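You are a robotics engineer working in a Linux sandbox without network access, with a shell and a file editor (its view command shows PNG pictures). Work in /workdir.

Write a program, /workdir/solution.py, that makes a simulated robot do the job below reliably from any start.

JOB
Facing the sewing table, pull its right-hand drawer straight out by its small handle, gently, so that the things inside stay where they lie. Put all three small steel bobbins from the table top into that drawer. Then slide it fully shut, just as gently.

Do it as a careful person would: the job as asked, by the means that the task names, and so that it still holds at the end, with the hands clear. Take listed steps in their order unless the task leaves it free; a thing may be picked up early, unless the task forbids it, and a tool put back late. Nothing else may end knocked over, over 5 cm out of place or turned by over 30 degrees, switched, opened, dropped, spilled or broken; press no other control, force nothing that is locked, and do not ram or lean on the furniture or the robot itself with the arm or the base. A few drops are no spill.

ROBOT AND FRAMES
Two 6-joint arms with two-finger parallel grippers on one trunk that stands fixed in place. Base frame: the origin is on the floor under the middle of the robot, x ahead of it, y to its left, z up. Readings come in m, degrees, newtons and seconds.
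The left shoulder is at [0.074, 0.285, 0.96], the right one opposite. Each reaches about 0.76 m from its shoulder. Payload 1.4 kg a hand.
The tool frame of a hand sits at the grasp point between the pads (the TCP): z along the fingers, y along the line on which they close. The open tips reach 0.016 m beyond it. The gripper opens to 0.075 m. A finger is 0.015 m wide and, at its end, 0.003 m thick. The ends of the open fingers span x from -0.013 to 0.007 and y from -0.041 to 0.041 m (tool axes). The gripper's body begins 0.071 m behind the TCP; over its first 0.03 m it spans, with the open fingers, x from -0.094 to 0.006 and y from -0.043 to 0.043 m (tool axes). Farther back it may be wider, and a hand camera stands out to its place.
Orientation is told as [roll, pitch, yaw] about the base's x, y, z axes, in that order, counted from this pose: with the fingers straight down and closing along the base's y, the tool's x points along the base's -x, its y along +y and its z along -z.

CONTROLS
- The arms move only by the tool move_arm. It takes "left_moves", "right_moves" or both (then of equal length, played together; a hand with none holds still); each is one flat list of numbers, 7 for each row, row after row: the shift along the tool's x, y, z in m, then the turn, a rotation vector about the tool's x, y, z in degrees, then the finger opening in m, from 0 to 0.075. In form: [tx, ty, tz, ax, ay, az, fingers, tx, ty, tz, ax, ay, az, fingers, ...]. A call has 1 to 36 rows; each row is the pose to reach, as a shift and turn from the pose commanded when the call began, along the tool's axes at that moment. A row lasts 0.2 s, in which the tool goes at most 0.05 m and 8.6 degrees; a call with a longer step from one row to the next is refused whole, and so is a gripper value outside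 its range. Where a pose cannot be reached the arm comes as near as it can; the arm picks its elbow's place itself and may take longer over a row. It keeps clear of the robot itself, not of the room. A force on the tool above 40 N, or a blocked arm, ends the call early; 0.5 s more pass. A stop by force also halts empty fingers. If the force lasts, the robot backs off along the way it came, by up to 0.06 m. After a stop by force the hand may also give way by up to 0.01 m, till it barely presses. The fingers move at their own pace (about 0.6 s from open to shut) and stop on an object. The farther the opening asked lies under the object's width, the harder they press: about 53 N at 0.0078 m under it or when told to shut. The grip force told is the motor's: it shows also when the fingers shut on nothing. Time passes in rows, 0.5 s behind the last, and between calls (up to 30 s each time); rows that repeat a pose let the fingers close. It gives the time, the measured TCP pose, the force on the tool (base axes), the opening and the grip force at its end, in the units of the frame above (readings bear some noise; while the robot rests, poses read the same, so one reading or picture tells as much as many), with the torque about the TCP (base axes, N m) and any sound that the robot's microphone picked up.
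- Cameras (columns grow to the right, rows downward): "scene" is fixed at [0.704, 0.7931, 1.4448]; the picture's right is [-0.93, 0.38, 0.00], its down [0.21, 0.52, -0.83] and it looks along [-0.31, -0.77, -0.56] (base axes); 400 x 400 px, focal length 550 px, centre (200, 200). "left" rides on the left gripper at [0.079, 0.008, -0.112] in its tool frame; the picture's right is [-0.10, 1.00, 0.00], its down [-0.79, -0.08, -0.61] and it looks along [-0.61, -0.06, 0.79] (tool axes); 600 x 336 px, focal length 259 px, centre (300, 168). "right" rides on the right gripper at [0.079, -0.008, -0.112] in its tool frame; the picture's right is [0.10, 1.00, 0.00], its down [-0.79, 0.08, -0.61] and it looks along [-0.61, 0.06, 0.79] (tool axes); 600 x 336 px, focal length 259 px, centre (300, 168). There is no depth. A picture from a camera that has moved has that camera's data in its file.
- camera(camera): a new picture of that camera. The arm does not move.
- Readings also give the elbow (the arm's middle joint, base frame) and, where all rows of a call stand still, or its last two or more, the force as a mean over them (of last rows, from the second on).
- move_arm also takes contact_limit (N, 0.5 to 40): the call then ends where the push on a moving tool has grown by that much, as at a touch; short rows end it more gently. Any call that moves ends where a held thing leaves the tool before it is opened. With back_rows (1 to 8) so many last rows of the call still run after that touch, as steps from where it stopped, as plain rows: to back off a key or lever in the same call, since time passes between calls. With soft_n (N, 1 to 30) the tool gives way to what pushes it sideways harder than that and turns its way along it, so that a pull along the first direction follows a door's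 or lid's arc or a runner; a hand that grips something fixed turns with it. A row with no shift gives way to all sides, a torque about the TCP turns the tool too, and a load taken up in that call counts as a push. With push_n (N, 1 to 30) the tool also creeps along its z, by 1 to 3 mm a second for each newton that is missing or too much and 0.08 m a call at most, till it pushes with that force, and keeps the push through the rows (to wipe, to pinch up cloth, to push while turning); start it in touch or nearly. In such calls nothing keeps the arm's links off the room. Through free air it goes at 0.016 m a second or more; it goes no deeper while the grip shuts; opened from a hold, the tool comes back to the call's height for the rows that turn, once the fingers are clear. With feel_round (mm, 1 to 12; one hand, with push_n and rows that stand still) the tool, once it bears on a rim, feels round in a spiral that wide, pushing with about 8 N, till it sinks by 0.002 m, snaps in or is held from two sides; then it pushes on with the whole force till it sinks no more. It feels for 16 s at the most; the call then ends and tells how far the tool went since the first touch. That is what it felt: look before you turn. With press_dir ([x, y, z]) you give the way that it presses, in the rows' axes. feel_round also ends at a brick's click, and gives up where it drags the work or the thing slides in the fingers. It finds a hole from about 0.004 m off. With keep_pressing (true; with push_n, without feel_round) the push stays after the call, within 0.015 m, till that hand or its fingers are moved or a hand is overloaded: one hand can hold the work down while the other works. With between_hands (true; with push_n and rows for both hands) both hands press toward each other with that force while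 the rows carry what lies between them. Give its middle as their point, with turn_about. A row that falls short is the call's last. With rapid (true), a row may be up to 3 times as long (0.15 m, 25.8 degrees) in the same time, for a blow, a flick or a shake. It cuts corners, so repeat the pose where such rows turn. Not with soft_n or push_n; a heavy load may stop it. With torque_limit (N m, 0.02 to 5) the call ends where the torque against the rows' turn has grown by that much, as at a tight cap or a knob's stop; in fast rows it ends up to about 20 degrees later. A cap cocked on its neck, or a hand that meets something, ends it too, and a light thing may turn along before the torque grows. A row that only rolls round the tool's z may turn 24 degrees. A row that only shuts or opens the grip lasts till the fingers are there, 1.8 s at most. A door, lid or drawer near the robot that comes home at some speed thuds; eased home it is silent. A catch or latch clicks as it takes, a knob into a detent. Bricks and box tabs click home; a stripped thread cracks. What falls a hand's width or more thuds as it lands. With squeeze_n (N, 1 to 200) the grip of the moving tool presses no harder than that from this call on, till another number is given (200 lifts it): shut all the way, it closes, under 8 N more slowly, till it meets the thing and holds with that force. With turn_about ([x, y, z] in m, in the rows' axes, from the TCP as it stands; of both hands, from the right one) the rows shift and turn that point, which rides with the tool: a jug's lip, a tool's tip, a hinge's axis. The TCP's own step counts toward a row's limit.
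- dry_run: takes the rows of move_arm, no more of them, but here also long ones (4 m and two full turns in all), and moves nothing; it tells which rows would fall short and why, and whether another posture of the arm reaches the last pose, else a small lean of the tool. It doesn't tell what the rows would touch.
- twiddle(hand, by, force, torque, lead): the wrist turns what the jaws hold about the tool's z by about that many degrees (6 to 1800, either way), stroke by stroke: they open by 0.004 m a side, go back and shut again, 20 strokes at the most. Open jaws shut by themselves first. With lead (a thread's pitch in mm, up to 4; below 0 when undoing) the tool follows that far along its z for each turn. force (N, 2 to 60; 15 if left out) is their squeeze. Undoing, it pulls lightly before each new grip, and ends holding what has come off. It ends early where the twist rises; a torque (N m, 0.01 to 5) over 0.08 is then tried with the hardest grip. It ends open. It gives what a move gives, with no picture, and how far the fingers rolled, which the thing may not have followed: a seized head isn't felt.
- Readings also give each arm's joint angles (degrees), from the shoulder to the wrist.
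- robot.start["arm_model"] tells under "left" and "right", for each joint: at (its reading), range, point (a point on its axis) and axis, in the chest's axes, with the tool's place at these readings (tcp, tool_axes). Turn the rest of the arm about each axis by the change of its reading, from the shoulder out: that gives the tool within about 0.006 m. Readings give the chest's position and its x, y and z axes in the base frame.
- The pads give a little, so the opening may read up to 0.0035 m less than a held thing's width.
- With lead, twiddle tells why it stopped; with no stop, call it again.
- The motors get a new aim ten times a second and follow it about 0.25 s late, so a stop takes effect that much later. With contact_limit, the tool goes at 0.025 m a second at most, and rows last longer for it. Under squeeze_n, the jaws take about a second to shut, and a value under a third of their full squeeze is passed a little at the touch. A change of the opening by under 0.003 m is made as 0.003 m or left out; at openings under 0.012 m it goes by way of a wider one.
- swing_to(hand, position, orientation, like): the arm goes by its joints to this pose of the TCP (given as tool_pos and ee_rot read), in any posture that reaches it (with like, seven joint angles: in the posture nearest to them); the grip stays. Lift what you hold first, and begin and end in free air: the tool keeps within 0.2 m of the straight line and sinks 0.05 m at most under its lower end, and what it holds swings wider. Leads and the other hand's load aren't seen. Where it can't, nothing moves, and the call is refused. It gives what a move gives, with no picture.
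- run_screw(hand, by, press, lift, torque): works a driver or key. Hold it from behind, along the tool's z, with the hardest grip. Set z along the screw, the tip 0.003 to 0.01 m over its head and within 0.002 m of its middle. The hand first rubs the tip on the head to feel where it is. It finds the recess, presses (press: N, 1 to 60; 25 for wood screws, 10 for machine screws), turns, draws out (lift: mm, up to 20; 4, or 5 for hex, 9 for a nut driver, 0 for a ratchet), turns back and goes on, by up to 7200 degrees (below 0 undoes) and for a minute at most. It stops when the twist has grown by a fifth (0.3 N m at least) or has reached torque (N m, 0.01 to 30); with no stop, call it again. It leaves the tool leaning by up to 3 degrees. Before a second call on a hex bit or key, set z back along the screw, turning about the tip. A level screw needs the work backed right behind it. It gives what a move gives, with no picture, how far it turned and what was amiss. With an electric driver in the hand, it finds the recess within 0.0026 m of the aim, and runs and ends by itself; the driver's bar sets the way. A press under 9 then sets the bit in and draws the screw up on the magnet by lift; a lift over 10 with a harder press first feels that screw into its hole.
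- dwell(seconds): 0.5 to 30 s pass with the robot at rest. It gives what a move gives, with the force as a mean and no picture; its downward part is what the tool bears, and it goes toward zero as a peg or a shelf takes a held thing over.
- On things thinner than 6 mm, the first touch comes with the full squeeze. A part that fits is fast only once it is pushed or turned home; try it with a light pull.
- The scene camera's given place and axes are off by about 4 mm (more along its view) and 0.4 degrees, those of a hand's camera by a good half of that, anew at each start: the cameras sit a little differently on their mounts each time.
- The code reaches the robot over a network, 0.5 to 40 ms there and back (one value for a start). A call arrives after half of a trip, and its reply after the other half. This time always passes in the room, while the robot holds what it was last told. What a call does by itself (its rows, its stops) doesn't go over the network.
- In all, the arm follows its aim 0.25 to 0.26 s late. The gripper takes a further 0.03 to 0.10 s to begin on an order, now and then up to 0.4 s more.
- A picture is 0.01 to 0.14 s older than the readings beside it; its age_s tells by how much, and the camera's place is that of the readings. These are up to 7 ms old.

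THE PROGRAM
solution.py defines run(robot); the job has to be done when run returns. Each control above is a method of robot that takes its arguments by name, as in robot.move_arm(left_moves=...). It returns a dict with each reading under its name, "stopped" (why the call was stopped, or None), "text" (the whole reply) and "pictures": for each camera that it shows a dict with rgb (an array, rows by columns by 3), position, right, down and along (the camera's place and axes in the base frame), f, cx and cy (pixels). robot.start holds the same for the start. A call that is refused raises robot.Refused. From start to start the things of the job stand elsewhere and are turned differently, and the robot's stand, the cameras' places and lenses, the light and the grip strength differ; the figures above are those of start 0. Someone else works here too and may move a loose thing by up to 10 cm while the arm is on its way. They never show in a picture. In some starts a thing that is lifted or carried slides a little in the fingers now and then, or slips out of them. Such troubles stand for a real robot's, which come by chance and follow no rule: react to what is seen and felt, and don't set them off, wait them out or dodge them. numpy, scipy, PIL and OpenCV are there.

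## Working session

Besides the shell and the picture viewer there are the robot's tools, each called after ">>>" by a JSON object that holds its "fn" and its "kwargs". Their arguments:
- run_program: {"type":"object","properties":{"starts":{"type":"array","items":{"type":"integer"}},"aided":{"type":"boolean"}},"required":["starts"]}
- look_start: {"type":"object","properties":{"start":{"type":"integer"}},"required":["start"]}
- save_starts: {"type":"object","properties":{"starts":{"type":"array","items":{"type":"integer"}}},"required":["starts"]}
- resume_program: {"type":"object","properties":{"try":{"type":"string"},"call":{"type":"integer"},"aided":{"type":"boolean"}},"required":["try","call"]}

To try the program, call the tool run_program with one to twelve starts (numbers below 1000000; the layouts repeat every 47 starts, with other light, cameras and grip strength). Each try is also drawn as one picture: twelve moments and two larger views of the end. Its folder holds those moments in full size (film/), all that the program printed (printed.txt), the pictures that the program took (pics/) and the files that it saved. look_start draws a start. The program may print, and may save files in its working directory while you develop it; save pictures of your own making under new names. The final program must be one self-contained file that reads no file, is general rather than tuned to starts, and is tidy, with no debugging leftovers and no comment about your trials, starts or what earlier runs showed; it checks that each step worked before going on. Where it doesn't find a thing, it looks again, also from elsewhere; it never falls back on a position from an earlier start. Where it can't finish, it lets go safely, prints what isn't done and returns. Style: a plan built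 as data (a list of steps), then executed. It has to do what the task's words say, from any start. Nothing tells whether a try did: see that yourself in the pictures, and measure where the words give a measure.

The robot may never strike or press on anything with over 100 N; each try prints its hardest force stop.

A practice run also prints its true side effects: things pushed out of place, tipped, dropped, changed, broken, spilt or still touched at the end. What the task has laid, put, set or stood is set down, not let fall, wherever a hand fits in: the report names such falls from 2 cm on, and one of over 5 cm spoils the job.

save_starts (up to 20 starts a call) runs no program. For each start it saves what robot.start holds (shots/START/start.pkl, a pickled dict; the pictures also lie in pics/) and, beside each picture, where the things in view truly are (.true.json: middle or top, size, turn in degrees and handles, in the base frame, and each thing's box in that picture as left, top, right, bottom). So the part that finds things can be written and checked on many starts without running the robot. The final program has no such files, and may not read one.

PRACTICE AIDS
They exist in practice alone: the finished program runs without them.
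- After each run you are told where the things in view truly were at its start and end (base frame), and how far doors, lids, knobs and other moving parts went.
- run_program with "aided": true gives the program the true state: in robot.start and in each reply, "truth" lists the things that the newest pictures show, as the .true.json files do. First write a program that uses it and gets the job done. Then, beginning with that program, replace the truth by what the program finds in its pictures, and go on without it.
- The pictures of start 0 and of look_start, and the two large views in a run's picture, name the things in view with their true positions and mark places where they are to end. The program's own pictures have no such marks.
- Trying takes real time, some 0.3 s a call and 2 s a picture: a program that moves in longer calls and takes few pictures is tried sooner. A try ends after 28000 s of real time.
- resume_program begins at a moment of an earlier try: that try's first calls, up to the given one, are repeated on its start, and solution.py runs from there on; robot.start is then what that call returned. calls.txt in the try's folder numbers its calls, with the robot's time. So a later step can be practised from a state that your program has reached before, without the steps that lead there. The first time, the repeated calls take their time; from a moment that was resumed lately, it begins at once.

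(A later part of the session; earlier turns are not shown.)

```bash
cd /workdir; ls; ls dev; cat solution.py; cat dev/p1.py dev/p2.py
```

```text
dev
dev_backup1
dev_backup2
pics
runs
shots
solution.py
start0
__pycache__
a.jpg
b.png
ba.py
ba2.py
ba_2.pkl
ba_3.pkl
ba_8.pkl
camerr.py
chroma.py
crop.py
dbg.py
det.pkl
ed.py
edges.py
fing.py
fing2.py
fit1.py
fit2.py
fit3.py
geo.json
hands.jpg
kin.py
layouts.pkl
lib.py
loader.py
med_left.png
med_right.png
mkdata.py
mont.py
mosaic.py
p1.py
p2.py
p3.py
p4.py
p5.py
pics.py
places.pkl
rec.py
scene0.jpg
scene1.jpg
scene2.jpg
scene3.jpg
sheet.py
sheet2.py
summ.py
t_cont.py
t_cu.py
t_cu2.py
t_det.py
t_draw.py
t_est.py
t_ev.py
t_feat.py
t_find.py
t_handle.py
t_held.py
t_hold.py
t_k.py
t_lag.py
t_ov.py
t_over.py
t_plan.py
t_pull.py
t_push.py
t_scene.py
t_show.py
t_shut.py
t_tint.py
x_grip.py
zoom.py
import sys; sys.path.insert(0,'/workdir/dev')
MODE=''
exec(''.join(open(f'/workdir/dev/{k}.py').read() for k in ('p1','p2','p3','p4','p5','dbg')))
"""Open the sewing table's right-hand drawer, put the three bobbins in, and shut it.

The table is found by its edges.  Every hand picture then refines one estimate that holds the
table's place, the drawer's opening, the bobbins' places and the errors of the arms and cameras.

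Things are placed in the table's frame: its origin is on the floor under the middle of the shut
drawer's handle, u runs into the table, v to the left of someone facing it, z up.
"""
import copy
import re
from collections import namedtuple

import cv2
import numpy as np
from scipy import ndimage
from scipy.spatial.transform import Rotation

# ---------------------------------------------------------------- sizes of the things (m)

TOP_Z = 0.75
HANDLE = np.array([0.0, 0.0, 0.67])
TOP = np.array([[0.014, -0.335, 0.72], [0.594, 0.865, TOP_Z]])
FRONT = np.array([[0.034, -0.262, 0.622], [0.052, 0.262, 0.717]])
LEFT_FRONT = FRONT + [0, 0.53, 0]
LEG = np.array([[0.034, -0.315, 0.45], [0.084, -0.265, 0.72]])
FRAME = np.array([[0.055, -0.305, 0.63], [0.574, 0.835, 0.72]])
MACHINE = np.array([[0.25, -0.08, TOP_Z], [0.6, 0.865, 1.11]])
WHEEL = np.array([[0.31, -0.1, 0.93], [0.415, -0.08, 1.03]])
BENCH = np.array([[0.0, -1.7, 0.72], [0.6, -0.415, 0.85]])
INSIDE = np.array([[0.064, -0.2385, 0.636], [0.46, 0.2385, 0.706]])
WALL = 0.012
PULL = 0.30
STRONGEST, RUNNER = 32, 0.001
DRAG_PRESS = 3
TRUNK = np.array([[[-0.15, -0.4, 0.8], [0.16, 0.4, 0.86]], [[-0.085, -0.085, 0], [0.085, 0.085, 0.8]]])
BOBBIN_RADIUS, BOBBIN_HEIGHT = 0.011, 0.014

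U, V, Z = np.eye(3)
WIDE, HANDLE_OPENING, BOBBIN_OPENING = 0.075, 0.036, 0.042


class Setback(Exception):
    """An attempt at a step did not work."""


# ---------------------------------------------------------------- geometry

def unit(v):
    return v / np.maximum(np.linalg.norm(v, axis=-1, keepdims=True), 1e-12)


def spin(axis, angle):
    """Rotation matrices about the coordinate axis 0, 1 or 2."""
    c, s = np.cos(angle), np.sin(angle)
    m = np.zeros(np.shape(angle) + (3, 3))
    a, b = (axis + 1) % 3, (axis + 2) % 3
    m[..., axis, axis] = 1
    m[..., a, a], m[..., a, b], m[..., b, a], m[..., b, b] = c, -s, s, c
    return m


FINGERS_DOWN = np.diag([-1.0, 1.0, -1.0])


def aim(heading, dip, roll=0.0):
    """Tool axes for fingers that point to a heading and dip below the level (degrees)."""
    heading, dip, roll = (np.radians(np.asarray(a, float)) for a in (heading, dip, roll))
    return spin(2, heading) @ spin(1, dip - np.pi / 2) @ FINGERS_DOWN @ spin(2, roll)


def grid(*axes):
    return [a.ravel() for a in np.meshgrid(*axes, indexing="ij")]


def nearest(point, others):
    """The level distance to the nearest of some other points, and its index."""
    return min(((np.hypot(*(point - other)[:2]), k) for k, other in enumerate(others)), default=(np.inf, 0))


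def box_distance(points, box):
    """Signed distance of points from an upright box."""
    d = np.abs(points - box.mean(0)) - (box[1] - box[0]) / 2
    return np.linalg.norm(np.maximum(d, 0), axis=-1) + np.minimum(d.max(-1), 0)


def in_sight(points, eye, boxes):
    """Which points no box hides from the eye."""
    ray = points - eye
    ray = np.where(np.abs(ray) < 1e-9, 1e-9, ray)
    free = np.ones(len(points), bool)
    for low, high in boxes:
        a, b = (low + 3e-4 - eye) / ray, (high - 3e-4 - eye) / ray
        enter, leave = np.minimum(a, b).max(1), np.maximum(a, b).min(1)
        free &= ~((enter < leave) & (leave > 0) & (enter < 1))
    return free


def along_line(a, b, step):
    """Points on a segment, with its direction at each."""
    a, b = np.asarray(a, float), np.asarray(b, float)
    count = max(2, int(np.linalg.norm(b - a) / step))
    share = (np.arange(count)[:, None] + 0.5) / count
    return np.hstack([a + share * (b - a), np.tile(unit(b - a), (count, 1))])


def box_edges(box, step):
    lines = []
    for axis in range(3):
        for i, j in ((0, 0), (0, 1), (1, 0), (1, 1)):
            a = box[0].copy()
            a[(axis + 1) % 3], a[(axis + 2) % 3] = box[i, (axis + 1) % 3], box[j, (axis + 2) % 3]
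            b = a.copy()
            b[axis] = box[1, axis]
            lines.append(along_line(a, b, step))
    return np.vstack(lines)


# ---------------------------------------------------------------- the arms

class Chain:
    """Kinematics of one arm.  Angles are in radians, from the posture with the upper arm upright
    and the fingers down; all functions take whole arrays of postures or poses."""

    UPPER, FOREARM, WRIST = 0.264, np.array([0.245, 0.0, 0.06]), 0.074
    HAND = np.array([0.044, 0.0, 0.1663])
    JOINTS = [0, 1, 3, 4, 5, 6]
    ZERO = np.array([0, 0, 90, 90, 90, 0])
    KINK = np.arctan2(FOREARM[2], FOREARM[0])

    def __init__(self, start, side):
        model, chest = start["arm_model"][side], np.array(start["chest position"])
        self.base = chest + [*model["point"][0][:2], model["point"][1][2]]
        self.sign = np.array([-1, 1, 1, 1, 1, 1] if side == "left" else [1, 1, 1, 1, -1, -1])
        self.limits = np.sort([self.angles(r) for r in np.transpose(model["range"])], axis=0)

    def angles(self, reading):
        return np.radians(self.sign * (np.asarray(reading)[self.JOINTS] - self.ZERO))

    def links(self, q):
        """Elbow, forearm end, wrist centre, wrist axes, TCP and tool axes."""
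        q = np.moveaxis(q, -1, 0)
        axes = spin(2, q[0])
        shoulder = self.base + 0.02 * axes[..., 0]
        axes = axes @ spin(1, q[1])
        elbow = shoulder + self.UPPER * axes[..., 2]
        axes = axes @ spin(1, q[2])
        end = elbow + axes @ self.FOREARM
        axes = axes @ spin(1, q[3])
        wrist = end - self.WRIST * axes[..., 2]
        tool = axes @ spin(0, q[4]) @ spin(2, q[5]) @ FINGERS_DOWN
        return elbow, end, wrist, axes, wrist + tool @ self.HAND, tool

    def pose(self, q):
        return self.links(q)[-2:]

    def solve(self, position, tool):
        """Angles for a pose, and how much reach is left over (m)."""
        wrist = position - tool @ self.HAND - self.base
        turn = np.arctan2(wrist[..., 1], wrist[..., 0])
        m = spin(2, -turn) @ tool @ FINGERS_DOWN
        pitch = np.arctan2(m[..., 0, 2], m[..., 2, 2])
        out = np.hypot(wrist[..., 0], wrist[..., 1]) - 0.02 + self.WRIST * np.sin(pitch)
        up = wrist[..., 2] + self.WRIST * np.cos(pitch)
        a, b, span = self.UPPER, np.linalg.norm(self.FOREARM), np.hypot(out, up)
        bend = np.arccos(np.clip((span ** 2 - a * a - b * b) / (2 * a * b), -1, 1))
        lean = np.arctan2(out, up) - np.arctan2(b * np.sin(bend), a + b * np.cos(bend))
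        elbow = bend - np.pi / 2 + self.KINK
        q = [turn, lean, elbow, pitch - lean - elbow,
             -np.arcsin(np.clip(m[..., 1, 2], -1, 1)), np.arctan2(m[..., 1, 0], m[..., 1, 1])]
        return np.stack(np.broadcast_arrays(*q), -1), a + b - span

    def room(self, q):
        """Degrees left to the nearest joint stop."""
        return np.degrees(np.minimum(q - self.limits[0], self.limits[1] - q).min(-1))


# The outline of a finger: z, the x of its slanted edge and its thickness (tool frame).
FINGER = np.array([[0.0135, -0.006, 0.003], [0.008, -0.011, 0.004], [-0.012, -0.027, 0.008],
                   [-0.034, -0.040, 0.017], [-0.050, -0.052, 0.023], [-0.071, -0.094, 0.024]])
FINGER_BACK = 0.007


def finger_outline(opening):
    """Points on the fingers' outline as the hand camera sees it, with the outline's direction."""
    lines = []
    for side in (-1, 1):
        outer = [(FINGER_BACK, side * (opening / 2 + thick), z) for z, _, thick in FINGER[1:5]]
        inner = [(x, side * opening / 2, z) for z, x, _ in FINGER[1:4]]
        for line in (outer, inner):
            lines += [along_line(a, b, 0.003) for a, b in zip(line, line[1:])]
    return np.vstack(lines)


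# ---------------------------------------------------------------- pictures

class Picture:
    """A picture with its edge maps.  A hand's picture also keeps the arm's readings."""

    TURNS = 12

    def __init__(self, data, side=None, angles=None, opening=None):
        self.side, self.angles, self.opening = side, angles, opening
        self.rgb = np.asarray(data["rgb"], np.float32)
        self.size = np.array(self.rgb.shape[1::-1])
        self.focal, self.centre = data["f"], np.array([data["cx"], data["cy"]]) - 0.5
        self.eye = np.array(data["position"], float)
        self.axes = Rotation.from_matrix(np.transpose([data["right"], data["down"], data["along"]])).as_matrix()
        self.tint = -np.diff(np.log(cv2.GaussianBlur(self.rgb, (0, 0), 0.6) + 4), axis=2)
        smooth = cv2.GaussianBlur(np.log(self.rgb + 20), (0, 0), 0.8)
        self.gx, self.gy = (cv2.Sobel(smooth, cv2.CV_32F, *order) / 8 for order in ((1, 0), (0, 1)))
        self.hidden = np.zeros(self.rgb.shape[:2], bool)
        self.maps = {}

    def project(self, points, eye, axes):
        d = (points - eye) @ axes
        return self.centre + self.focal * d[..., :2] / np.maximum(d[..., 2:], 1e-3)

    def cells(self, pixels):
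        """Row and column of pixels, and whether the room is in view there."""
        inside = ((pixels > 2) & (pixels < self.size - 3)).all(-1)
        at = np.clip(pixels + 0.5, 0, self.size - 1).astype(int)
        return at[..., 1], at[..., 0], inside & ~self.hidden[at[..., 1], at[..., 0]]

    @staticmethod
    def sample(image, pixels):
        x, y = np.moveaxis(pixels.astype(np.float32), -1, 0)
        return cv2.remap(image, x, y, cv2.INTER_LINEAR, borderMode=cv2.BORDER_REPLICATE)

    def edge_score(self, pixels, normals, blur):
        """How much more like an edge across the normal each pixel is than its surroundings."""
        if blur not in self.maps:
            layers = []
            for turn in np.arange(self.TURNS) * np.pi / self.TURNS:
                c, s = np.float32(np.cos(turn)), np.float32(np.sin(turn))
                across = np.linalg.norm(c * self.gx + s * self.gy, axis=2)
                along = np.linalg.norm(c * self.gy - s * self.gx, axis=2)
                edge = np.clip((across - 1.5 * along - 0.01) / 0.05, 0, 1)
                edge = cv2.GaussianBlur(edge, (0, 0), blur) - cv2.GaussianBlur(edge, (0, 0), 8 + blur)
                layers.append(edge * (1 + blur) / 2)
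            self.maps[blur] = np.array(layers)
        turn = np.round(np.arctan2(normals[..., 1], normals[..., 0]) / np.pi * self.TURNS).astype(int)
        row, column, seen = self.cells(pixels)
        return self.maps[blur][turn % self.TURNS, row, column] * seen

    def nearest_edge(self, pixels, normals, reach):
        """Offset along the normal to the best edge within reach, and that edge's strength."""
        steps = np.arange(-reach, reach + 0.1, 0.5)
        line = pixels[:, None] + steps[:, None] * normals[:, None]
        strength = np.linalg.norm(self.sample(self.gx, line) * normals[:, None, :1]
                                  + self.sample(self.gy, line) * normals[:, None, 1:], axis=2)
        best = (strength * np.exp(-0.5 * (steps / reach) ** 2)).argmax(1).clip(1, len(steps) - 2)
        a, b, c = (strength[np.arange(len(best)), best + k] for k in (-1, 0, 1))
        shift = np.clip(0.5 * (a - c) / np.minimum(a - 2 * b + c, -1e-9), -1, 1)
        return steps[best] + 0.5 * shift, b * (b >= np.maximum(a, c) - 0.003)


def normals_of(pixels, ahead):
    tangent = unit(ahead - pixels)
    return np.stack([-tangent[..., 1], tangent[..., 0]], -1)


def table_edges(eye, opened, step):
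    """The table's edges that an eye can see: point, direction, whether it moves with the drawer,
    and on which side the table lies where the edge is part of its outline (else 0)."""
    front = FRONT - opened * U
    fixed = np.vstack([box_edges(box, step) for box in (TOP, LEFT_FRONT, LEG)])
    fixed = fixed[(fixed[:, 1] < 0.6) & (fixed[:, 2] > LEG[0, 2])]
    edges = np.vstack([fixed, box_edges(front, step)])
    moves = np.arange(len(edges)) >= len(fixed)
    body = np.array([front[0] + [0.018, 0.015, 0.008], [FRAME[0, 0], 0.247, 0.70]])
    wood = [TOP, LEFT_FRONT, LEG, FRAME, front, body]
    seen = in_sight(edges[:, :3], eye, wood + [MACHINE, BENCH])
    edges, moves = edges[seen], moves[seen]
    ray = unit(edges[:, :3] - eye)
    aside = 0.012 * unit(np.cross(ray, edges[:, 3:]))
    side = sum(way * ~in_sight(eye + 3 * (ray + way * aside), eye, wood) for way in (-1, 1))
    return np.column_stack([edges, side]), moves


def table_places(picture, count):
    """The places (x, y and turn in the base frame) at which the table's edges fit a picture best."""
    xs, ys, turns = np.arange(0.45, 0.9, 0.01), np.arange(-0.35, 0.3, 0.01), np.radians(np.arange(-75, 16, 2))
    origins = np.column_stack([*grid(xs, ys), np.zeros(len(xs) * len(ys))])[:, None]
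    scores = []
    for axes in spin(2, turns):
        edges = table_edges((picture.eye - origins.mean((0, 1))) @ axes, 0, 0.035)[0]
        pixels, ahead = (picture.project(origins + (edges[:, :3] + step * edges[:, 3:6]) @ axes.T, picture.eye, picture.axes)
                         for step in (0, 0.005))
        weight = np.minimum(np.linalg.norm(ahead - pixels, axis=-1), 5) * picture.cells(pixels)[2] * np.where(edges[:, 6], 1, 0.5)
        scores.append((picture.edge_score(pixels, normals_of(pixels, ahead), 4) * weight).sum(1) / np.sqrt(weight.sum(1) + 30))
    scores = np.reshape(scores, (len(turns), len(xs), len(ys)))
    peaks = np.argwhere(scores == ndimage.maximum_filter(scores, 7))
    turn, x, y = peaks[np.argsort(-scores[tuple(peaks.T)])[:count]].T
    return np.column_stack([xs[x], ys[y], turns[turn]])


def bobbin_rims(toward_eye):
    """Points, with directions, on a bobbin's upper rim, its hole and the near part of its lower rim."""
    near = np.arctan2(toward_eye[1], toward_eye[0])
    rims = []
    for radius, z, angles in ((BOBBIN_RADIUS, 1, np.arange(0, 360, 12)), (0.0033, 1, np.arange(0, 360, 36)),
                              (BOBBIN_RADIUS, -1, np.arange(-72, 73, 12))):
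        axes = spin(2, near + np.radians(angles))
        rims.append(np.hstack([radius * axes[..., 0] + z * BOBBIN_HEIGHT / 2 * Z, axes[..., 1]]))
    return np.vstack(rims)
< truncated lines 389-425 >
..._rims(self.eye - centre), np.arange(-6, 7) * 0.001
        centres = centre + np.column_stack(grid(offsets, offsets, [0]))
        pixels, ahead = (self.picture.project(centres[:, None] + rims[:, :3] + step * rims[:, 3:], self.eye, self.axes)
                         for step in (0, 0.002))
        fit = self.picture.edge_score(pixels, normals_of(pixels, ahead), 1).mean(1)
        return fit.max(), centres[fit.argmax()]

    def bobbins(self):
        """Scores and centres of the bobbin-sized discs of steel grey, the best first.
        A dark hole in the middle and round rims add to the score."""
        steel = np.clip((0.42 - np.abs(self.tint - 0.22).max(2)) / 0.15, 0, 1)
        disc, whole = self.around(steel, self.seen, 0, 9)
        ring, share = self.around(steel, self.seen & self.backed, 20, 26)
        hole = self.around(self.light, self.seen, 5, 8)[0] - self.around(self.light, self.seen, 0, 2)[0]
        score = disc * (0.75 + 0.25 * self.around(self.backed, self.seen, 0, 12)[0] + 0.6 * np.tanh(hole / 0.5)) - 1.5 * ring
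        score = cv2.GaussianBlur(score * ((whole > 0.8) & (share > 0.15) & self.within), (0, 0), 1)
        peaks = (score > 0.3) & (score == ndimage.maximum_filter(score, 21))
        fits = [self.fit_rims(top - BOBBIN_HEIGHT / 2 * Z) for top in self.points[peaks]]
        ranked = sorted(((colour + 5 * fit, centre) for colour, (fit, centre) in zip(score[peaks], fits)), key=lambda hit: -hit[0])
        found, taken = [], []
        for total, centre in ranked:
            if nearest(centre, taken)[0] > 0.02:
                found.append((total, centre))
                foot = centre + (self.eye - centre) * BOBBIN_HEIGHT / (self.eye - centre)[2]
                taken += [centre, (centre + 2 * foot) / 3]
        return found

    def revise(self, known, least):
        """The bobbins in this picture, and those known ones whose place it does not show."""
        hits = self.bobbins()
        found, faint = ([centre for score, centre in hits if score > limit] for limit in (least, self.LIKELY))
        unclaimed, kept = list(found), []
        for centre in sorted(known, key=lambda centre: nearest(centre, found)):
            if nearest(centre, unclaimed)[0] < 0.03:
                del unclaimed[nearest(centre, unclaimed)[1]]
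            elif nearest(centre, found + kept)[0] < 0.02:
                continue
            elif nearest(centre, faint)[0] < 0.015:
                kept.append(faint[nearest(centre, faint)[1]])
            elif not self.shows(centre + 0.02 * np.array([U, V, -U, -V, Z / 2])).all():
                kept.append(centre)
        return found + kept


class Cushion:
    """Gathers from all pictures where the red pin cushion lies, which the hand has to keep clear of."""

    HALF = np.array([0.031, 0.031, 0.02])

    def __init__(self):
        u, v = np.meshgrid(np.arange(0.02, 0.56, 0.002), np.arange(-0.33, 0.1, 0.002), indexing="ij")
        self.points, self.red = np.dstack([u, v, np.full(u.shape, TOP_Z + self.HALF[2])]), np.zeros(u.shape)
        self.boxes = []

    def see(self, picture, eye, axes):
        """A place belongs to the cushion if it looks red both low down and high up."""
        if eye[2] < TOP_Z + 0.07:
            return
        points = self.points + np.array([-0.015, 0.015])[:, None, None, None] * Z
        row, column, seen = picture.cells(picture.project(points, eye, axes))
        seen &= in_sight(self.points.reshape(-1, 3), eye, [MACHINE]).reshape(self.red.shape)
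        red = (picture.tint[row, column, 0] > 0.9) & (picture.tint[row, column, 1] < 0.5)
        self.red += np.where((seen & ~red).any(0), 0.5 * (-0.5 - self.red), seen.any(0) * 0.7 * (1 - self.red))
        score = cv2.GaussianBlur(cv2.blur(self.red, (25, 25)), (0, 0), 4)
        centre = self.points[np.unravel_index(score.argmax(), score.shape)]
        self.boxes = [np.array([centre - self.HALF, centre + self.HALF])] if score.max() > 0.1 else []

# ---------------------------------------------------------------- the estimate

class Estimate:
    """An extended Kalman filter over the table's place, the drawer's opening, one bobbin's place
    and, for each arm, its steady joint errors, its joints' play and its camera's mounting."""

    BIAS = np.radians([1.5, 1.5, 2.2, 2.5, 2.2, 2.8])
    PLAY = np.radians([0.25, 0.25, 0.25, 0.35, 0.35, 0.45])
    MOUNT = [0.002, 0.002, 0.003, 0.004, 0.004, 0.004]

    def __init__(self, start, chains):
        self.chains, self.mounts, self.last = chains, {}, {}
        spread = {"table": [1, 1, 1], "drawer": [0.002], "bobbin": [1, 1], "scene": [0.005] * 3 + [0.007] * 3}
        for side in chains:
            spread.update({(side, "bias"): self.BIAS, (side, "play"): self.PLAY, (side, "mount"): self.MOUNT})
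        ends = np.cumsum([len(s) for s in spread.values()])
        self.at = {name: np.arange(end - len(s), end) for (name, s), end in zip(spread.items(), ends)}
        self.mean = np.zeros(ends[-1])
        self.cov = np.diag(np.concatenate(list(spread.values())) ** 2)
        self.random = np.random.default_rng(0)
        for side, chain in chains.items():
            q = self.last[side] = chain.angles(start[side + "_joint angles"])
            tcp, tool = np.array(start[side + "_tool_pos"]), chain.pose(q)[1]
            picture = Picture(start["pictures"][side])
            self.mounts[side] = (picture.eye - tcp) @ tool, tool.T @ picture.axes
            # The joint errors turn the hand far more than they shift its tips.
            shift = np.zeros((3, len(self.mean)))
            shift[:, self.at[side, "bias"]] = (chain.pose(q + 1e-4 * np.eye(6))[0] - chain.pose(q)[0]).T / 1e-4
            self.cov = np.linalg.inv(np.linalg.inv(self.cov) + shift.T @ shift / 0.007 ** 2)

    def __getitem__(self, name):
        return self.mean[self.at[name]]

    def reset(self, name, value, spread):
        at = self.at[name]
        self.mean[at], self.cov[at], self.cov[:, at] = value, 0, 0
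        self.cov[at, at] = np.square(spread)

    def shift(self, name, change, spread):
        at = self.at[name]
        self.mean[at] += change
        self.cov[at, at] += np.square(spread)

    def arm_moved(self, side, q):
        """The play in the joints is forgotten as they turn."""
        keep = 0.9 * np.exp(-np.linalg.norm(q - self.last[side]) / 0.4)
        at, self.last[side] = self.at[side, "play"], q
        self.mean[at] *= keep
        self.cov[at] *= keep
        self.cov[:, at] *= keep
        self.cov[at, at] += (1 - keep ** 2) * self.PLAY ** 2

    def joint_error(self, side, x=None):
        x = self.mean if x is None else x
        return x[self.at[side, "bias"]] + x[self.at[side, "play"]]

    def table(self, x=None):
        """The table frame's origin and axes in the base frame."""
        place = (self.mean if x is None else x)[self.at["table"]]
        return place * [1, 1, 0], spin(2, place[2])

    def tool(self, side, q, x=None):
        """The true TCP and tool axes in the table frame at these motor angles."""
        origin, axes = self.table(x)
        tcp, tool = self.chains[side].pose(q + self.joint_error(side, x))
        return (tcp - origin) @ axes, axes.T @ tool

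    def mount(self, side, x=None):
        """The camera's place and axes in the tool frame."""
        error = (self.mean if x is None else x)[self.at[side, "mount"]]
        place, axes = self.mounts[side]
        return place + error[:3], Rotation.from_rotvec(error[3:]).as_matrix() @ axes

    def camera(self, picture, x=None):
        """The true place and axes of a picture's camera in the table frame."""
        if picture.side is None:
            (origin, axes), error = self.table(x), (self.mean if x is None else x)[self.at["scene"]]
            return (picture.eye + error[:3] - origin) @ axes, axes.T @ Rotation.from_rotvec(error[3:]).as_matrix() @ picture.axes
        tcp, tool = self.tool(picture.side, picture.angles, x)
        place, axes = self.mount(picture.side, x)
        return tcp + tool @ place, tool @ axes

    def slopes(self, predict, x):
        """Pixels for the state x, and how they change with it."""
        pixels = predict(x)
        return pixels, np.stack([(predict(x + step) - pixels) / 1e-6 for step in 1e-6 * np.eye(len(x))], -1)

    def fit_edges(self, picture, predict, edges, noise):
        """Lays a model's edges on the picture.  predict(x, points) gives the pixels of the edge
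        points.  Returns the new mean and covariance and, for each point, whether it lies on an edge."""
        points, ahead = edges[:, :3], edges[:, :3] + 0.002 * edges[:, 3:6]
        pixels, slopes = self.slopes(lambda x: predict(x, points), self.mean)
        normals = normals_of(pixels, predict(self.mean, ahead))

        root = np.linalg.cholesky(self.cov + 1e-14 * np.eye(len(self.mean)))
        moves = slopes @ root
        _, size, ways = np.linalg.svd(np.einsum("nk,nkj->nj", normals, moves), full_matrices=False)
        size, ways = size[:7] / np.sqrt(len(points)), ways[:7]
        moves = moves @ ways.T
        crowd = np.zeros((1, len(size)))
        for blur, step in ((4, np.inf), (4, 6), (3, 4), (2, 2.5), (2, 1.5), (1, 1), (1, 0.5)):
            count = 2500 if step > 3 else 800
            parents = crowd[self.random.integers(len(crowd), size=count)]
            steps = self.random.normal(size=parents.shape) * np.minimum(1.2 if step > 6 else 0.6, step / size)
            crowd = np.vstack([crowd, parents + steps])
            tried = pixels + np.einsum("nkj,cj->cnk", moves, crowd)
            score = picture.edge_score(tried, normals, blur).mean(1) - 0.003 * (crowd ** 2).sum(1)
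            crowd = crowd[np.argsort(-score)[:max(8, int(12 * min(step, 5)))]]
        x = self.mean + root @ ways.T @ crowd[0]

        for reach in (4, 3, 2.5, 2):
            pixels, slopes = self.slopes(lambda x: predict(x, points), x)
            offset, strength = picture.nearest_edge(pixels, normals, reach)
            weight = picture.cells(pixels)[2] * np.clip(strength / 0.04 - 0.3, 0, 1) / noise ** 2
            rows = np.einsum("nk,nkj->nj", normals, slopes) @ root
            prior, change = np.linalg.solve(root, x - self.mean), np.zeros(len(x))
            for _ in range(5):
                trust = weight / (1 + ((offset - rows @ change) / (0.35 * reach)) ** 2)
                information = rows.T @ (rows * trust[:, None]) + np.eye(len(x))
                change = np.linalg.solve(information, rows.T @ (trust * offset) - prior)
            x = x + root @ change
        found = (np.abs(offset - rows @ change) < 1.0) & (strength > 0.02) & (weight > 0)
        return x, root @ np.linalg.solve(information, root.T), found

    def hide_hand(self, picture):
        """Marks the part of a picture that the hand itself covers."""
        mask = np.zeros(picture.hidden.shape, np.uint8)
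        half = picture.opening / 2
        parts = [[(x, y, z) for x in (-0.06, 0.016) for y in (-0.06, 0.06) for z in (-0.068, -0.1)]]
        for side in (-1, 1):
            for pair in zip(FINGER, FINGER[1:]):
                parts.append([(x, side * y, z) for z, edge, thick in pair
                              for x, y in ((edge, half), (FINGER_BACK, half), (FINGER_BACK, half + thick))])
        for part in parts:
            pixels = picture.project(np.array(part), *self.mount(picture.side))
            cv2.fillConvexPoly(mask, cv2.convexHull(np.round(pixels).astype(np.int32)), 1)
        picture.hidden = cv2.dilate(mask, np.ones((9, 9), np.uint8)) > 0

    def see_fingers(self, picture):
        """Learns from the fingers' outline how the camera sits on the hand."""
        def predict(x, points):
            return picture.project(points, *self.mount(picture.side, x))

        mean, cov, found = self.fit_edges(picture, predict, finger_outline(picture.opening), 2.5)
        if found.mean() > 0.6:
            self.mean, self.cov = mean, cov
        self.hide_hand(picture)

    def see_table(self, picture):
        """Learns from the table's edges.  Returns the number of edge points found and missed."""
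        if picture.side:
            self.arm_moved(picture.side, picture.angles)
            self.hide_hand(picture)
        eye, axes = self.camera(picture)
        opened = self["drawer"][0]
        edges, moves = table_edges(eye, opened, 0.004)
        pixels = picture.project(edges[:, :3], eye, axes)
        length = np.linalg.norm(picture.project(edges[:, :3] + 0.004 * edges[:, 3:6], eye, axes) - pixels, axis=1)
        keep = picture.cells(pixels)[2] & ((edges[:, :3] - eye) @ axes[:, 2] > 0.03)
        keep &= np.diff(np.cumsum(length * keep) // 5, prepend=0) > 0
        if keep.sum() < 25:
            return 0, 0

        def predict(x, points):
            slid = (x[self.at["drawer"]] - opened) * moves[keep, None] * U
            return picture.project(points - slid, *self.camera(picture, x))

        mean, cov, found = self.fit_edges(picture, predict, edges[keep], 2.0)
        found = found[edges[keep, 6] != 0]
        if found.sum() > max(10, 0.45 * len(found)):
            self.mean, self.cov = mean, cov
        return int(found.sum()), int((~found).sum())

    def locate_table(self, pictures):
        """Tries each picture's best guesses at the table's place on all pictures, and adopts the
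        one that fits best.  Returns False if none fits well."""
        def trial(place, spread, first):
            guess = copy.deepcopy(self)
            guess.reset("table", place, [spread, spread, 2 * spread])
            order = sorted(pictures, key=lambda picture: (picture is not first, picture.side != first.side))
            found, missed = np.sum([guess.see_table(picture) for picture in order], 0)
            return found - missed / 2, found > max(200, 1.5 * missed), guess

        trials = [trial(place, 0.04 if first.side else 0.01, first) for first in pictures[-5:] for place in table_places(first, 2)]
        trials.append(trial(max(trials, key=lambda t: t[0])[2]["table"], 0.01, pictures[-1]))
        _, fits, best = max(trials, key=lambda t: t[0])
        if fits:
            self.mean, self.cov, self.last = best.mean, best.cov, best.last
        return fits

    def bobbin(self, x=None):
        return np.append((self.mean if x is None else x)[self.at["bobbin"]], TOP_Z + BOBBIN_HEIGHT / 2)

    def see_bobbin(self, picture, expected):
        """Learns from a bobbin on the table near this place.  Returns whether its rims were found."""
        def predict(x, points):
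            return picture.project(self.bobbin(x) + points, *self.camera(picture, x))

        if np.linalg.norm(expected - self.bobbin()) > 0.004:
            self.reset("bobbin", expected[:2], [0.003, 0.003])
        self.shift("bobbin", 0, [0.001, 0.001])
        mean, cov, found = self.fit_edges(picture, predict, bobbin_rims(self.camera(picture)[0] - expected), 1.5)
        if found.mean() > 0.3:
            self.mean, self.cov = mean, cov
        return found.mean() > 0.3
```

```bash
cd /workdir; cat dev/p3.py dev/p4.py
```

```text
# ---------------------------------------------------------------- clearance

def hand_balls(opening):
    """Balls (x, y, z, radius in the tool frame) that cover the fingers and the rest of a hand."""
    fingers = []
    for z in (0.0135, 0.008, 0.0, -0.01, -0.022, -0.035, -0.048, -0.06):
        edge, thick = (np.interp(-z, -FINGER[:, 0], FINGER[:, k]) for k in (1, 2))
        for side in (-1, 1):
            middle, radius = side * (opening + thick) / 2, thick / 2
            fingers += [(x, middle, z, radius) for x in np.linspace(edge + radius, FINGER_BACK - radius, 3)]
    body = [(x, y, -0.084, 0.013) for x, y in zip(*grid([-0.081, -0.056, -0.031, -0.006], [-0.047, -0.024, 0, 0.024, 0.047]))]
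    body += [(-0.044, 0, z, 0.034) for z in (-0.11, -0.14)]
    body += [(x, 0, -0.121, 0.012) for x in (0.0, 0.025, 0.05)]
    body += [(0.086, y, -0.121, 0.016) for y in (-0.008, 0.008)]
    return np.array(fingers), np.array(body)


def furniture(opened):
    """Boxes that the arms keep clear of, with the drawer pulled out so far."""
    (near, right, floor), (far, left, rim) = INSIDE
    drawer = [[FRONT[0], [near, *FRONT[1, 1:]]], [[near, right, FRONT[0, 2]], [far, left, floor]],
              [[near, right - WALL, floor], [far, right, rim]], [[near, left, floor], [far, left + WALL, rim]]]
    return [TOP, FRAME, LEG, LEFT_FRONT, MACHINE, WHEEL, BENCH + [0 * Z, 0.03 * Z], *(np.array(drawer) - opened * U)]


def bobbin_box(centre):
    half = np.array([0.014, 0.014, BOBBIN_HEIGHT / 2])
    return np.array([centre - half, centre + half])


def handle_boxes(opened):
    bar = np.array([[-0.005, -0.055, -0.005], [0.005, 0.055, 0.005]])
    post = np.array([[0, -0.005, -0.005], [0.034, 0.005, 0.005]])
    return [box + HANDLE - opened * U for box in (bar, post + 0.05 * V, post - 0.05 * V)]


# ---------------------------------------------------------------- moving

class Arm:
    """Moves one arm by true poses in the table's frame."""

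    STIFFNESS = np.array([80, 80, 80, 12, 10, 12])

    def __init__(self, robot, side, estimate):
        self.robot, self.side, self.estimate, self.chain = robot, side, estimate, estimate.chains[side]
        self.reply, self.opening = robot.start, WIDE
        self.command = self.home = self.angles

    def read(self, name):
        return self.reply[f"{self.side}_{name}"]

    @property
    def angles(self):
        return self.chain.angles(self.read("joint angles"))

    def at_rest(self):
        return np.abs(self.angles - self.home).max() < 0.1

    def pose(self, q=None):
        return self.estimate.tool(self.side, self.angles if q is None else q)

    def distance(self, point):
        """How far a point lies from the shoulder."""
        origin, axes = self.estimate.table()
        return np.linalg.norm(origin + axes @ point - self.chain.base)

    def solve(self, position, tool):
        """Motor angles for true poses, and whether the arm reaches them."""
        origin, axes = self.estimate.table()
        q, spare = self.chain.solve(origin + position @ axes.T, axes @ tool)
        q = q - self.estimate.joint_error(self.side)
        bend = np.degrees(q[..., 2] + np.pi / 2 - self.chain.KINK)
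        return q, (spare > 0.0005) & (bend > 8) & (self.chain.room(q) > 3)

    def gaps(self, q, opening, boxes, fingers_avoid=None):
        """How far the fingers, and how far the rest of the arm, stay from the boxes and the trunk."""
        origin, axes = self.estimate.table()
        elbow, end, wrist, _, tcp, tool = self.chain.links(q + self.estimate.joint_error(self.side))
        fingers, hand = hand_balls(opening)
        tips, rest = (tcp[..., None, :] + balls[:, :3] @ np.swapaxes(tool, -1, -2) for balls in (fingers, hand))
        rest = np.concatenate([rest, np.stack([wrist, end, (end + elbow) / 2, elbow], -2)], -2)
        radii = np.append(hand[:, 3], [0.055, 0.05, 0.045, 0.05])

        def gap(centres, radii, boxes):
            return np.min([box_distance(centres, box) - radii for box in boxes], (0, -1))

        return (gap((tips - origin) @ axes, fingers[:, 3], fingers_avoid or boxes),
                np.minimum(gap((rest - origin) @ axes, radii, boxes), gap(rest, radii, TRUNK)))

    def play(self, commands, opening=None):
        """Sends motor angles, one set a row."""
        self.opening = self.opening if opening is None else min(opening, WIDE)
        for first in range(0, len(commands), 36):
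            part = np.array(commands[first:first + 36])
            (tcp, tool), (places, tools) = self.chain.pose(self.command), self.chain.pose(part)
            turns = Rotation.from_matrix(tool.T @ tools).as_rotvec(degrees=True)
            rows = np.column_stack([(places - tcp) @ tool, turns, np.full(len(part), self.opening)])
            self.reply = self.robot.move_arm(**{self.side + "_moves": rows.ravel().tolist()})
            short = re.search(r"as far as the arm can: row (\d+)", self.reply["text"])
            if self.reply["stopped"]:
                self.command = self.angles
                raise Setback(f"the {self.side} arm was stopped ({self.reply['stopped']})")
            if short:
                self.command = [self.command, *part][int(short[1]) - 1]
                raise Setback(f"the {self.side} arm does not reach a pose")
            self.command = part[-1]

    def lag(self, q):
        """How far friction lets the joints trail their commands; the shoulder's grows with the arm's reach."""
        reach = np.linalg.norm((self.chain.links(q)[2] - self.chain.base)[..., :2], axis=-1, keepdims=True)
        return np.radians([0.24, 0.15, 0.35, 0.33, 0.3, 0.3] + reach * [0, 1.45, 0, 0, 0, 0])

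    def leads(self, path):
        """What the commands along a path must lead by to make up for the joints' friction.
        A joint that trails by more than expected keeps that lead for a while."""
        lead, leads = self.command - self.angles, []
        for step, lag in zip(np.diff([self.angles, *path], axis=0), self.lag(path)):
            fading = 0.04 * np.abs(step)
            lead = np.clip(lead + 8 * step, np.minimum(-lag, lead + fading), np.maximum(lag, lead - fading))
            leads.append(lead)
        return np.array(leads)

    def pace(self, path, speed):
        """Rows along a dense path of motor angles, starting and ending softly (speed in m/s)."""
        places, tools = self.chain.pose(path)
        turns = Rotation.from_matrix(np.swapaxes(tools[:-1], 1, 2) @ tools[1:]).magnitude()
        steps = np.maximum(np.linalg.norm(np.diff(places, axis=0), axis=1), 0.33 * turns)
        way = np.concatenate([[0], np.cumsum(steps + 1e-9)])
        count = int(np.ceil(way[-1] / (0.2 * speed))) + 3
        rate = np.minimum(np.minimum(np.arange(count) + 1, count - np.arange(count)), 4)
        done = way[-1] * np.cumsum(rate) / rate.sum()
        return np.transpose([np.interp(done, way, joint) for joint in path.T])

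    def follow(self, path, speed, opening=None):
        """Follows a path through free air, where the command cannot be far from the joints."""
        most = 2 * self.lag(self.angles) + 0.005
        self.command = self.angles + np.clip(self.command - self.angles, -most, most)
        rows = self.pace(path, speed)
        self.play(rows + self.leads(rows), opening)

    def line(self, position, tool=None):
        """Motor angles along the straight line to a true pose."""
        start, axes = self.pose()
        share = np.linspace(0, 1, 30)[:, None]
        turn = Rotation.from_matrix(axes.T @ (axes if tool is None else tool)).as_rotvec()
        return self.solve(start + share * (position - start), axes @ Rotation.from_rotvec(share * turn).as_matrix())[0]

    def slide(self, position, tool=None, speed=0.08, opening=None):
        self.follow(self.line(position, tool), speed, opening)

    def settle(self, position, tool, tolerance=0.002):
        """Slides to a true pose, and again while friction leaves the hand beside it."""
        for speed in (0.05, 0.02, 0.02, 0.02):
            if np.linalg.norm(self.pose()[0] - position) > tolerance:
                self.slide(position, tool, speed)

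    def travel(self, goal, boxes, opening=None, speed=0.18, margin=0.03):
        """Goes to these motor angles by the shortest way that keeps clear of the boxes."""
        widest = max(self.read("grip_width"), opening or 0)

        def detours(q):
            place, tool = self.pose(q)
            shifts = [0.05 * Z, 0.12 * Z, -0.06 * tool[:, 2], 0.1 * Z - 0.08 * tool[:, 2], 0.2 * Z - 0.1 * tool[:, 2]]
            vias, reached = self.solve(place + shifts, tool)
            return [[]] + [[via] for via in vias[reached]]

        ways = [[self.angles, *first, *middle, *last, goal] for middle in ([], [self.home])
                for first in detours(self.angles) for last in detours(goal)]
        ways.sort(key=lambda way: np.linalg.norm(np.diff(way, axis=0), axis=1).sum() + 0.02 * len(way))
        best, top = None, -0.015
        for way in ways:
            path = np.vstack([np.linspace(a, b, 20) for a, b in zip(way, way[1:])])
            gaps = np.minimum(*self.gaps(path, widest, boxes))
            places = self.chain.pose(path)[0]
            from_ends = np.linalg.norm(places - places[[0, -1], None], axis=-1)
            wanted = np.minimum(margin, (gaps[[0, -1], None] + 0.2 * from_ends).min(0) - 0.002)
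            if (gaps - wanted).min() > top:
                best, top = path, (gaps - wanted).min()
            if top >= 0:
                break
        if best is None:
            raise Setback(f"the {self.side} arm has no clear way")
        self.follow(best, speed, opening)

    def give(self, q, direction, guide):
        """How far the joints give to a newton along a direction, and how far the TCP does.
        The stiffer a guide (m/N) holds the TCP to its line, the more it spares the soft wrist."""
        q = np.asarray(q)[..., None, :]
        levers = (self.pose(q + 1e-5 * np.eye(6))[0] - self.pose(q)[0]) / 1e-5
        turns = levers / self.STIFFNESS[:, None]
        force = np.linalg.inv(np.swapaxes(levers, -1, -2) @ turns + guide * np.eye(3)) @ direction
        turns = (turns @ force[..., None])[..., 0] / (force @ direction)[..., None]
        return turns, (turns * (levers @ direction)).sum(-1)

    def bear(self, shift, tool, force, speed, guide=1.0):
        """Moves the hand by a shift, with these tool axes, while it bears on something with a force."""
        share = np.linspace(0, 1, 60)[:, None]
        places = self.pose()[0] + share * shift
        path = self.solve(places, tool)[0]
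        lag = self.lag(path)
        commands = path + np.clip(10 * (self.solve(places + 0.002 * unit(shift), tool)[0] - path), -lag, lag)
        if force.any():
            commands += np.linalg.norm(force) * self.give(path, unit(force), guide)[0]
        fade = np.clip(1 - share * max(1, np.linalg.norm(shift) / 0.01), 0, 1)
        self.play(self.pace(commands + fade * (self.command - commands[0]), speed))

    def relax(self):
        """Takes the load off the hand."""
        self.play(self.pace(np.linspace(self.command, self.angles, 10), 0.06))

    def grip(self, opening):
        self.play([self.command] * 2, opening)

    def photograph(self):
        picture = self.robot.camera(camera=self.side)["pictures"][self.side]
        return Picture(picture, self.side, self.angles, self.read("grip_width"))

# ---------------------------------------------------------------- choosing poses

def enough(value, plenty):
    """Up to 1 as a margin grows to plenty; falls off steeply once the margin is gone."""
    share = value / plenty
    return np.where(share < 0, 3 * share, np.minimum(share, 1))


def best_of(arm, stops, tool, merit, opening, boxes, least, fingers_avoid=None):
    """Picks among candidates, each a tool orientation with a few TCP places (stops) to be reached
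    while the fingers and the rest of the arm keep their least gaps to the boxes.
    Returns the best one's index (or None) and score."""
    q, reached = arm.solve(np.array(stops), tool)
    usable = np.flatnonzero(reached.all(0))
    q = q[:, usable]
    ease = enough(arm.chain.solve(*arm.chain.pose(q))[1].min(0), 0.015) + enough(arm.chain.room(q).min(0), 12)
    ease += merit[usable] - 0.05 * (q[0, :, 4:] ** 2).sum(1)
    best, top = None, -np.inf
    for part in np.array_split(np.argsort(-ease), len(ease) // 150 + 1):
        if not len(part) or ease[part[0]] + 2 < top:
            break
        spare = np.min(arm.gaps(q[:, part], opening, boxes, fingers_avoid), 1) - np.array(least)[:, None]
        score = np.where(spare.min(0) < 0, -np.inf, ease[part] + enough(spare, 0.012).sum(0))
        if score.max() > top:
            best, top = usable[part[score.argmax()]], score.max()
    return best, top


def plan_view(arm, point, distance, boxes, headings=range(-60, 121, 10), best_dip=85):
    """A pose from which the hand's camera sees a point well, from about this distance."""
    place, axes = arm.estimate.mount(arm.side)
    heading, dip, share = grid(headings, np.arange(45, 91, 9), [0.85, 1, 1.2])
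    tool = aim(heading, dip)
    ray = unit(axes @ [0, -0.3, 1])
    position = point - tool @ place - distance * share[:, None] * (tool @ ray)
    k, _ = best_of(arm, [position], tool, -((dip - best_dip) / 50) ** 2 - np.abs(share - 1), WIDE, boxes, (0.04, 0.04))
    return None if k is None else (position[k], tool[k])


def plan_handle(arm, opened):
    """The score, TCP (with the drawer shut) and tool axes for a hold on the handle over its whole way."""
    heading, dip, flip, along = grid(np.arange(-30, 61, 5), np.arange(0, 51, 5), [-1, 1], [-0.02, 0, 0.02])
    ahead = aim(heading, dip)[..., 2]
    across = flip[:, None] * unit(np.cross(ahead, V))
    tool = np.stack([np.cross(across, ahead), across, ahead], -1)
    position = HANDLE + along[:, None] * V - tool @ [-0.003, 0, 0.002]
    stops = [position + 0.005 * U, position - opened / 2 * U, position - (opened + 0.05) * U, position - opened * U - 0.06 * ahead]
    merit = -0.2 * (heading / 45) ** 2 - 0.1 * ((dip - 25) / 25) ** 2 - 5 * np.abs(along)
    k, score = best_of(arm, stops, tool, merit, HANDLE_OPENING, furniture(0) + handle_boxes(0)[1:], (0.001, 0.012))
    if k is None:
        return None
    softness = arm.give(arm.solve(position[k] - opened / 2 * U, tool[k])[0], U, 1.0)[1]
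    return score - 100 * softness, position[k], tool[k]


def pinch_place(centre, tool):
    """The TCP at which the pads hold a bobbin with the tips just off the table."""
    tips = hand_balls(BOBBIN_OPENING)[0]
    lowest = (tool[..., 2, :] @ tips[:, :3].T - tips[:, 3]).min(-1)
    position = centre - tool @ [-0.002, 0, 0.0012]
    position[..., 2] = TOP_Z + 0.003 - lowest
    return position


def way_out(tool):
    """The direction in which a hand leaves a bobbin."""
    return unit(Z - tool[..., 2])


def plan_pinch(arm, centre, opened, things):
    """The score, TCP and tool axes for picking up a bobbin, or None if it lies too far or too tight."""
    heading, dip = grid(np.arange(-45, 136, 7.5), np.arange(42, 91, 3))
    tool = aim(heading, dip)
    position = pinch_place(centre, tool)
    stops = [position, position + 0.025 * way_out(tool), position + 0.07 * way_out(tool), position + 0.025 * Z]
    merit = -0.3 * ((dip - 80) / 30) ** 2
    k, score = best_of(arm, stops, tool, merit, BOBBIN_OPENING, furniture(opened) + things, (0.001, 0.009), things + [MACHINE])
    return None if k is None else (score, position[k], tool[k])


def plan_set_down(arm, held, opened, stowed):
    """TCP and tool axes that stand the held bobbin on the drawer's floor."""
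    front, grip_dip = INSIDE[0, 0] - opened, np.degrees(np.arcsin(-held.tool[2, 2]))
    u, v, heading, dip = grid(np.arange(front + 0.045, -0.05, 0.02), np.arange(-0.2, 0.03, 0.02),
                              np.arange(30, 136, 15), np.arange(55, 91, 7))
    tool, tilt = aim(heading, dip), np.radians(np.abs(dip - grip_dip))
    height = BOBBIN_HEIGHT / 2 * np.cos(tilt) + BOBBIN_RADIUS * np.sin(tilt)
    centre = np.column_stack([u, v, INSIDE[0, 2] + height + 0.004])
    position = centre - tool @ held.place
    tips = hand_balls(BOBBIN_OPENING)[0]
    position[:, 2] = np.maximum(position[:, 2], INSIDE[0, 2] + 0.003 - (tool[:, 2] @ tips[:, :3].T - tips[:, 3]).min(-1))
    apart = np.min([np.linalg.norm(centre - other, axis=1) for other in stowed] + [np.ones(len(u))], 0)
    merit = enough(apart - 0.035, 0.02) + enough(v - INSIDE[0, 1] - 0.03, 0.04) - (tilt / 0.7) ** 2 - 0.5 * np.hypot(u, v + 0.14)
    boxes = furniture(opened) + [bobbin_box(other) for other in stowed]
    walls = [box for box in boxes if box[1, 2] > INSIDE[0, 2]]
    k, _ = best_of(arm, [position + up * Z for up in (0, 0.04, 0.08, 0.13)], tool, merit, BOBBIN_OPENING, boxes, (0.008, 0.01), walls)
    if k is None:
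        raise Setback("there is no place within reach in the drawer")
    return position[k], tool[k]


def plan_drag(arm, centre, opened, things, beyond):
    """TCP, tool axes and shift for drawing a bobbin to where it can be gripped, under shut fingertips
    that reach so far beyond its middle.  None if they do not get there."""
    heading, dip, roll = grid(np.arange(0, 91, 5), np.arange(22, 70, 3), np.arange(-80, 81, 20))
    tool, tips = aim(heading, dip, roll), hand_balls(0)[0][:6]
    heights = tool[:, 2] @ tips[:, :3].T - tips[:, 3]
    low = np.exp((heights.min(1, keepdims=True) - heights) / 0.0007)
    contact = np.einsum("nij,nj->ni", tool, low @ tips[:, :3] / low.sum(1, keepdims=True))
    over = centre + beyond * spin(2, np.radians(heading))[..., 0] - contact
    over[:, 2] = TOP_Z + BOBBIN_HEIGHT - heights.min(1)

    plans = []
    for way, length in zip(*grid(np.arange(150, 301, 15), [0.045, 0.075, 0.11])):
        shift = length * spin(2, np.radians(way))[:, 0]
        track = centre + np.linspace(0.15, 1, 9)[:, None] * shift
        free = min(box_distance(track, box).min() for box in things + [MACHINE]) - BOBBIN_RADIUS
        if free < 0.002 or box_distance(track[-1, :2], TOP[:, :2]) > -0.035:
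            continue
        position = over - 0.003 * unit(shift)
        stops = [position, position + 0.05 * way_out(tool), position + shift / 2, position + shift]
        merit = dip / 100 - 0.1 * (roll / 60) ** 2 - 1.5 * np.cos(np.radians(way - heading))
        k, score = best_of(arm, stops, tool, merit, 0, furniture(opened) + things, (-0.004, 0.003), things + [MACHINE])
        if k is not None:
            pinch = plan_pinch(arm, centre + 0.85 * shift, opened, things)
            gain = arm.distance(centre) - arm.distance(centre + shift)
            score += enough(free, 0.015) + (pinch[0] - 2 * length if pinch else 10 * gain)
            plans.append((score, position[k], tool[k], shift))
    return max(plans, key=lambda plan: plan[0])[1:] if plans else None
```

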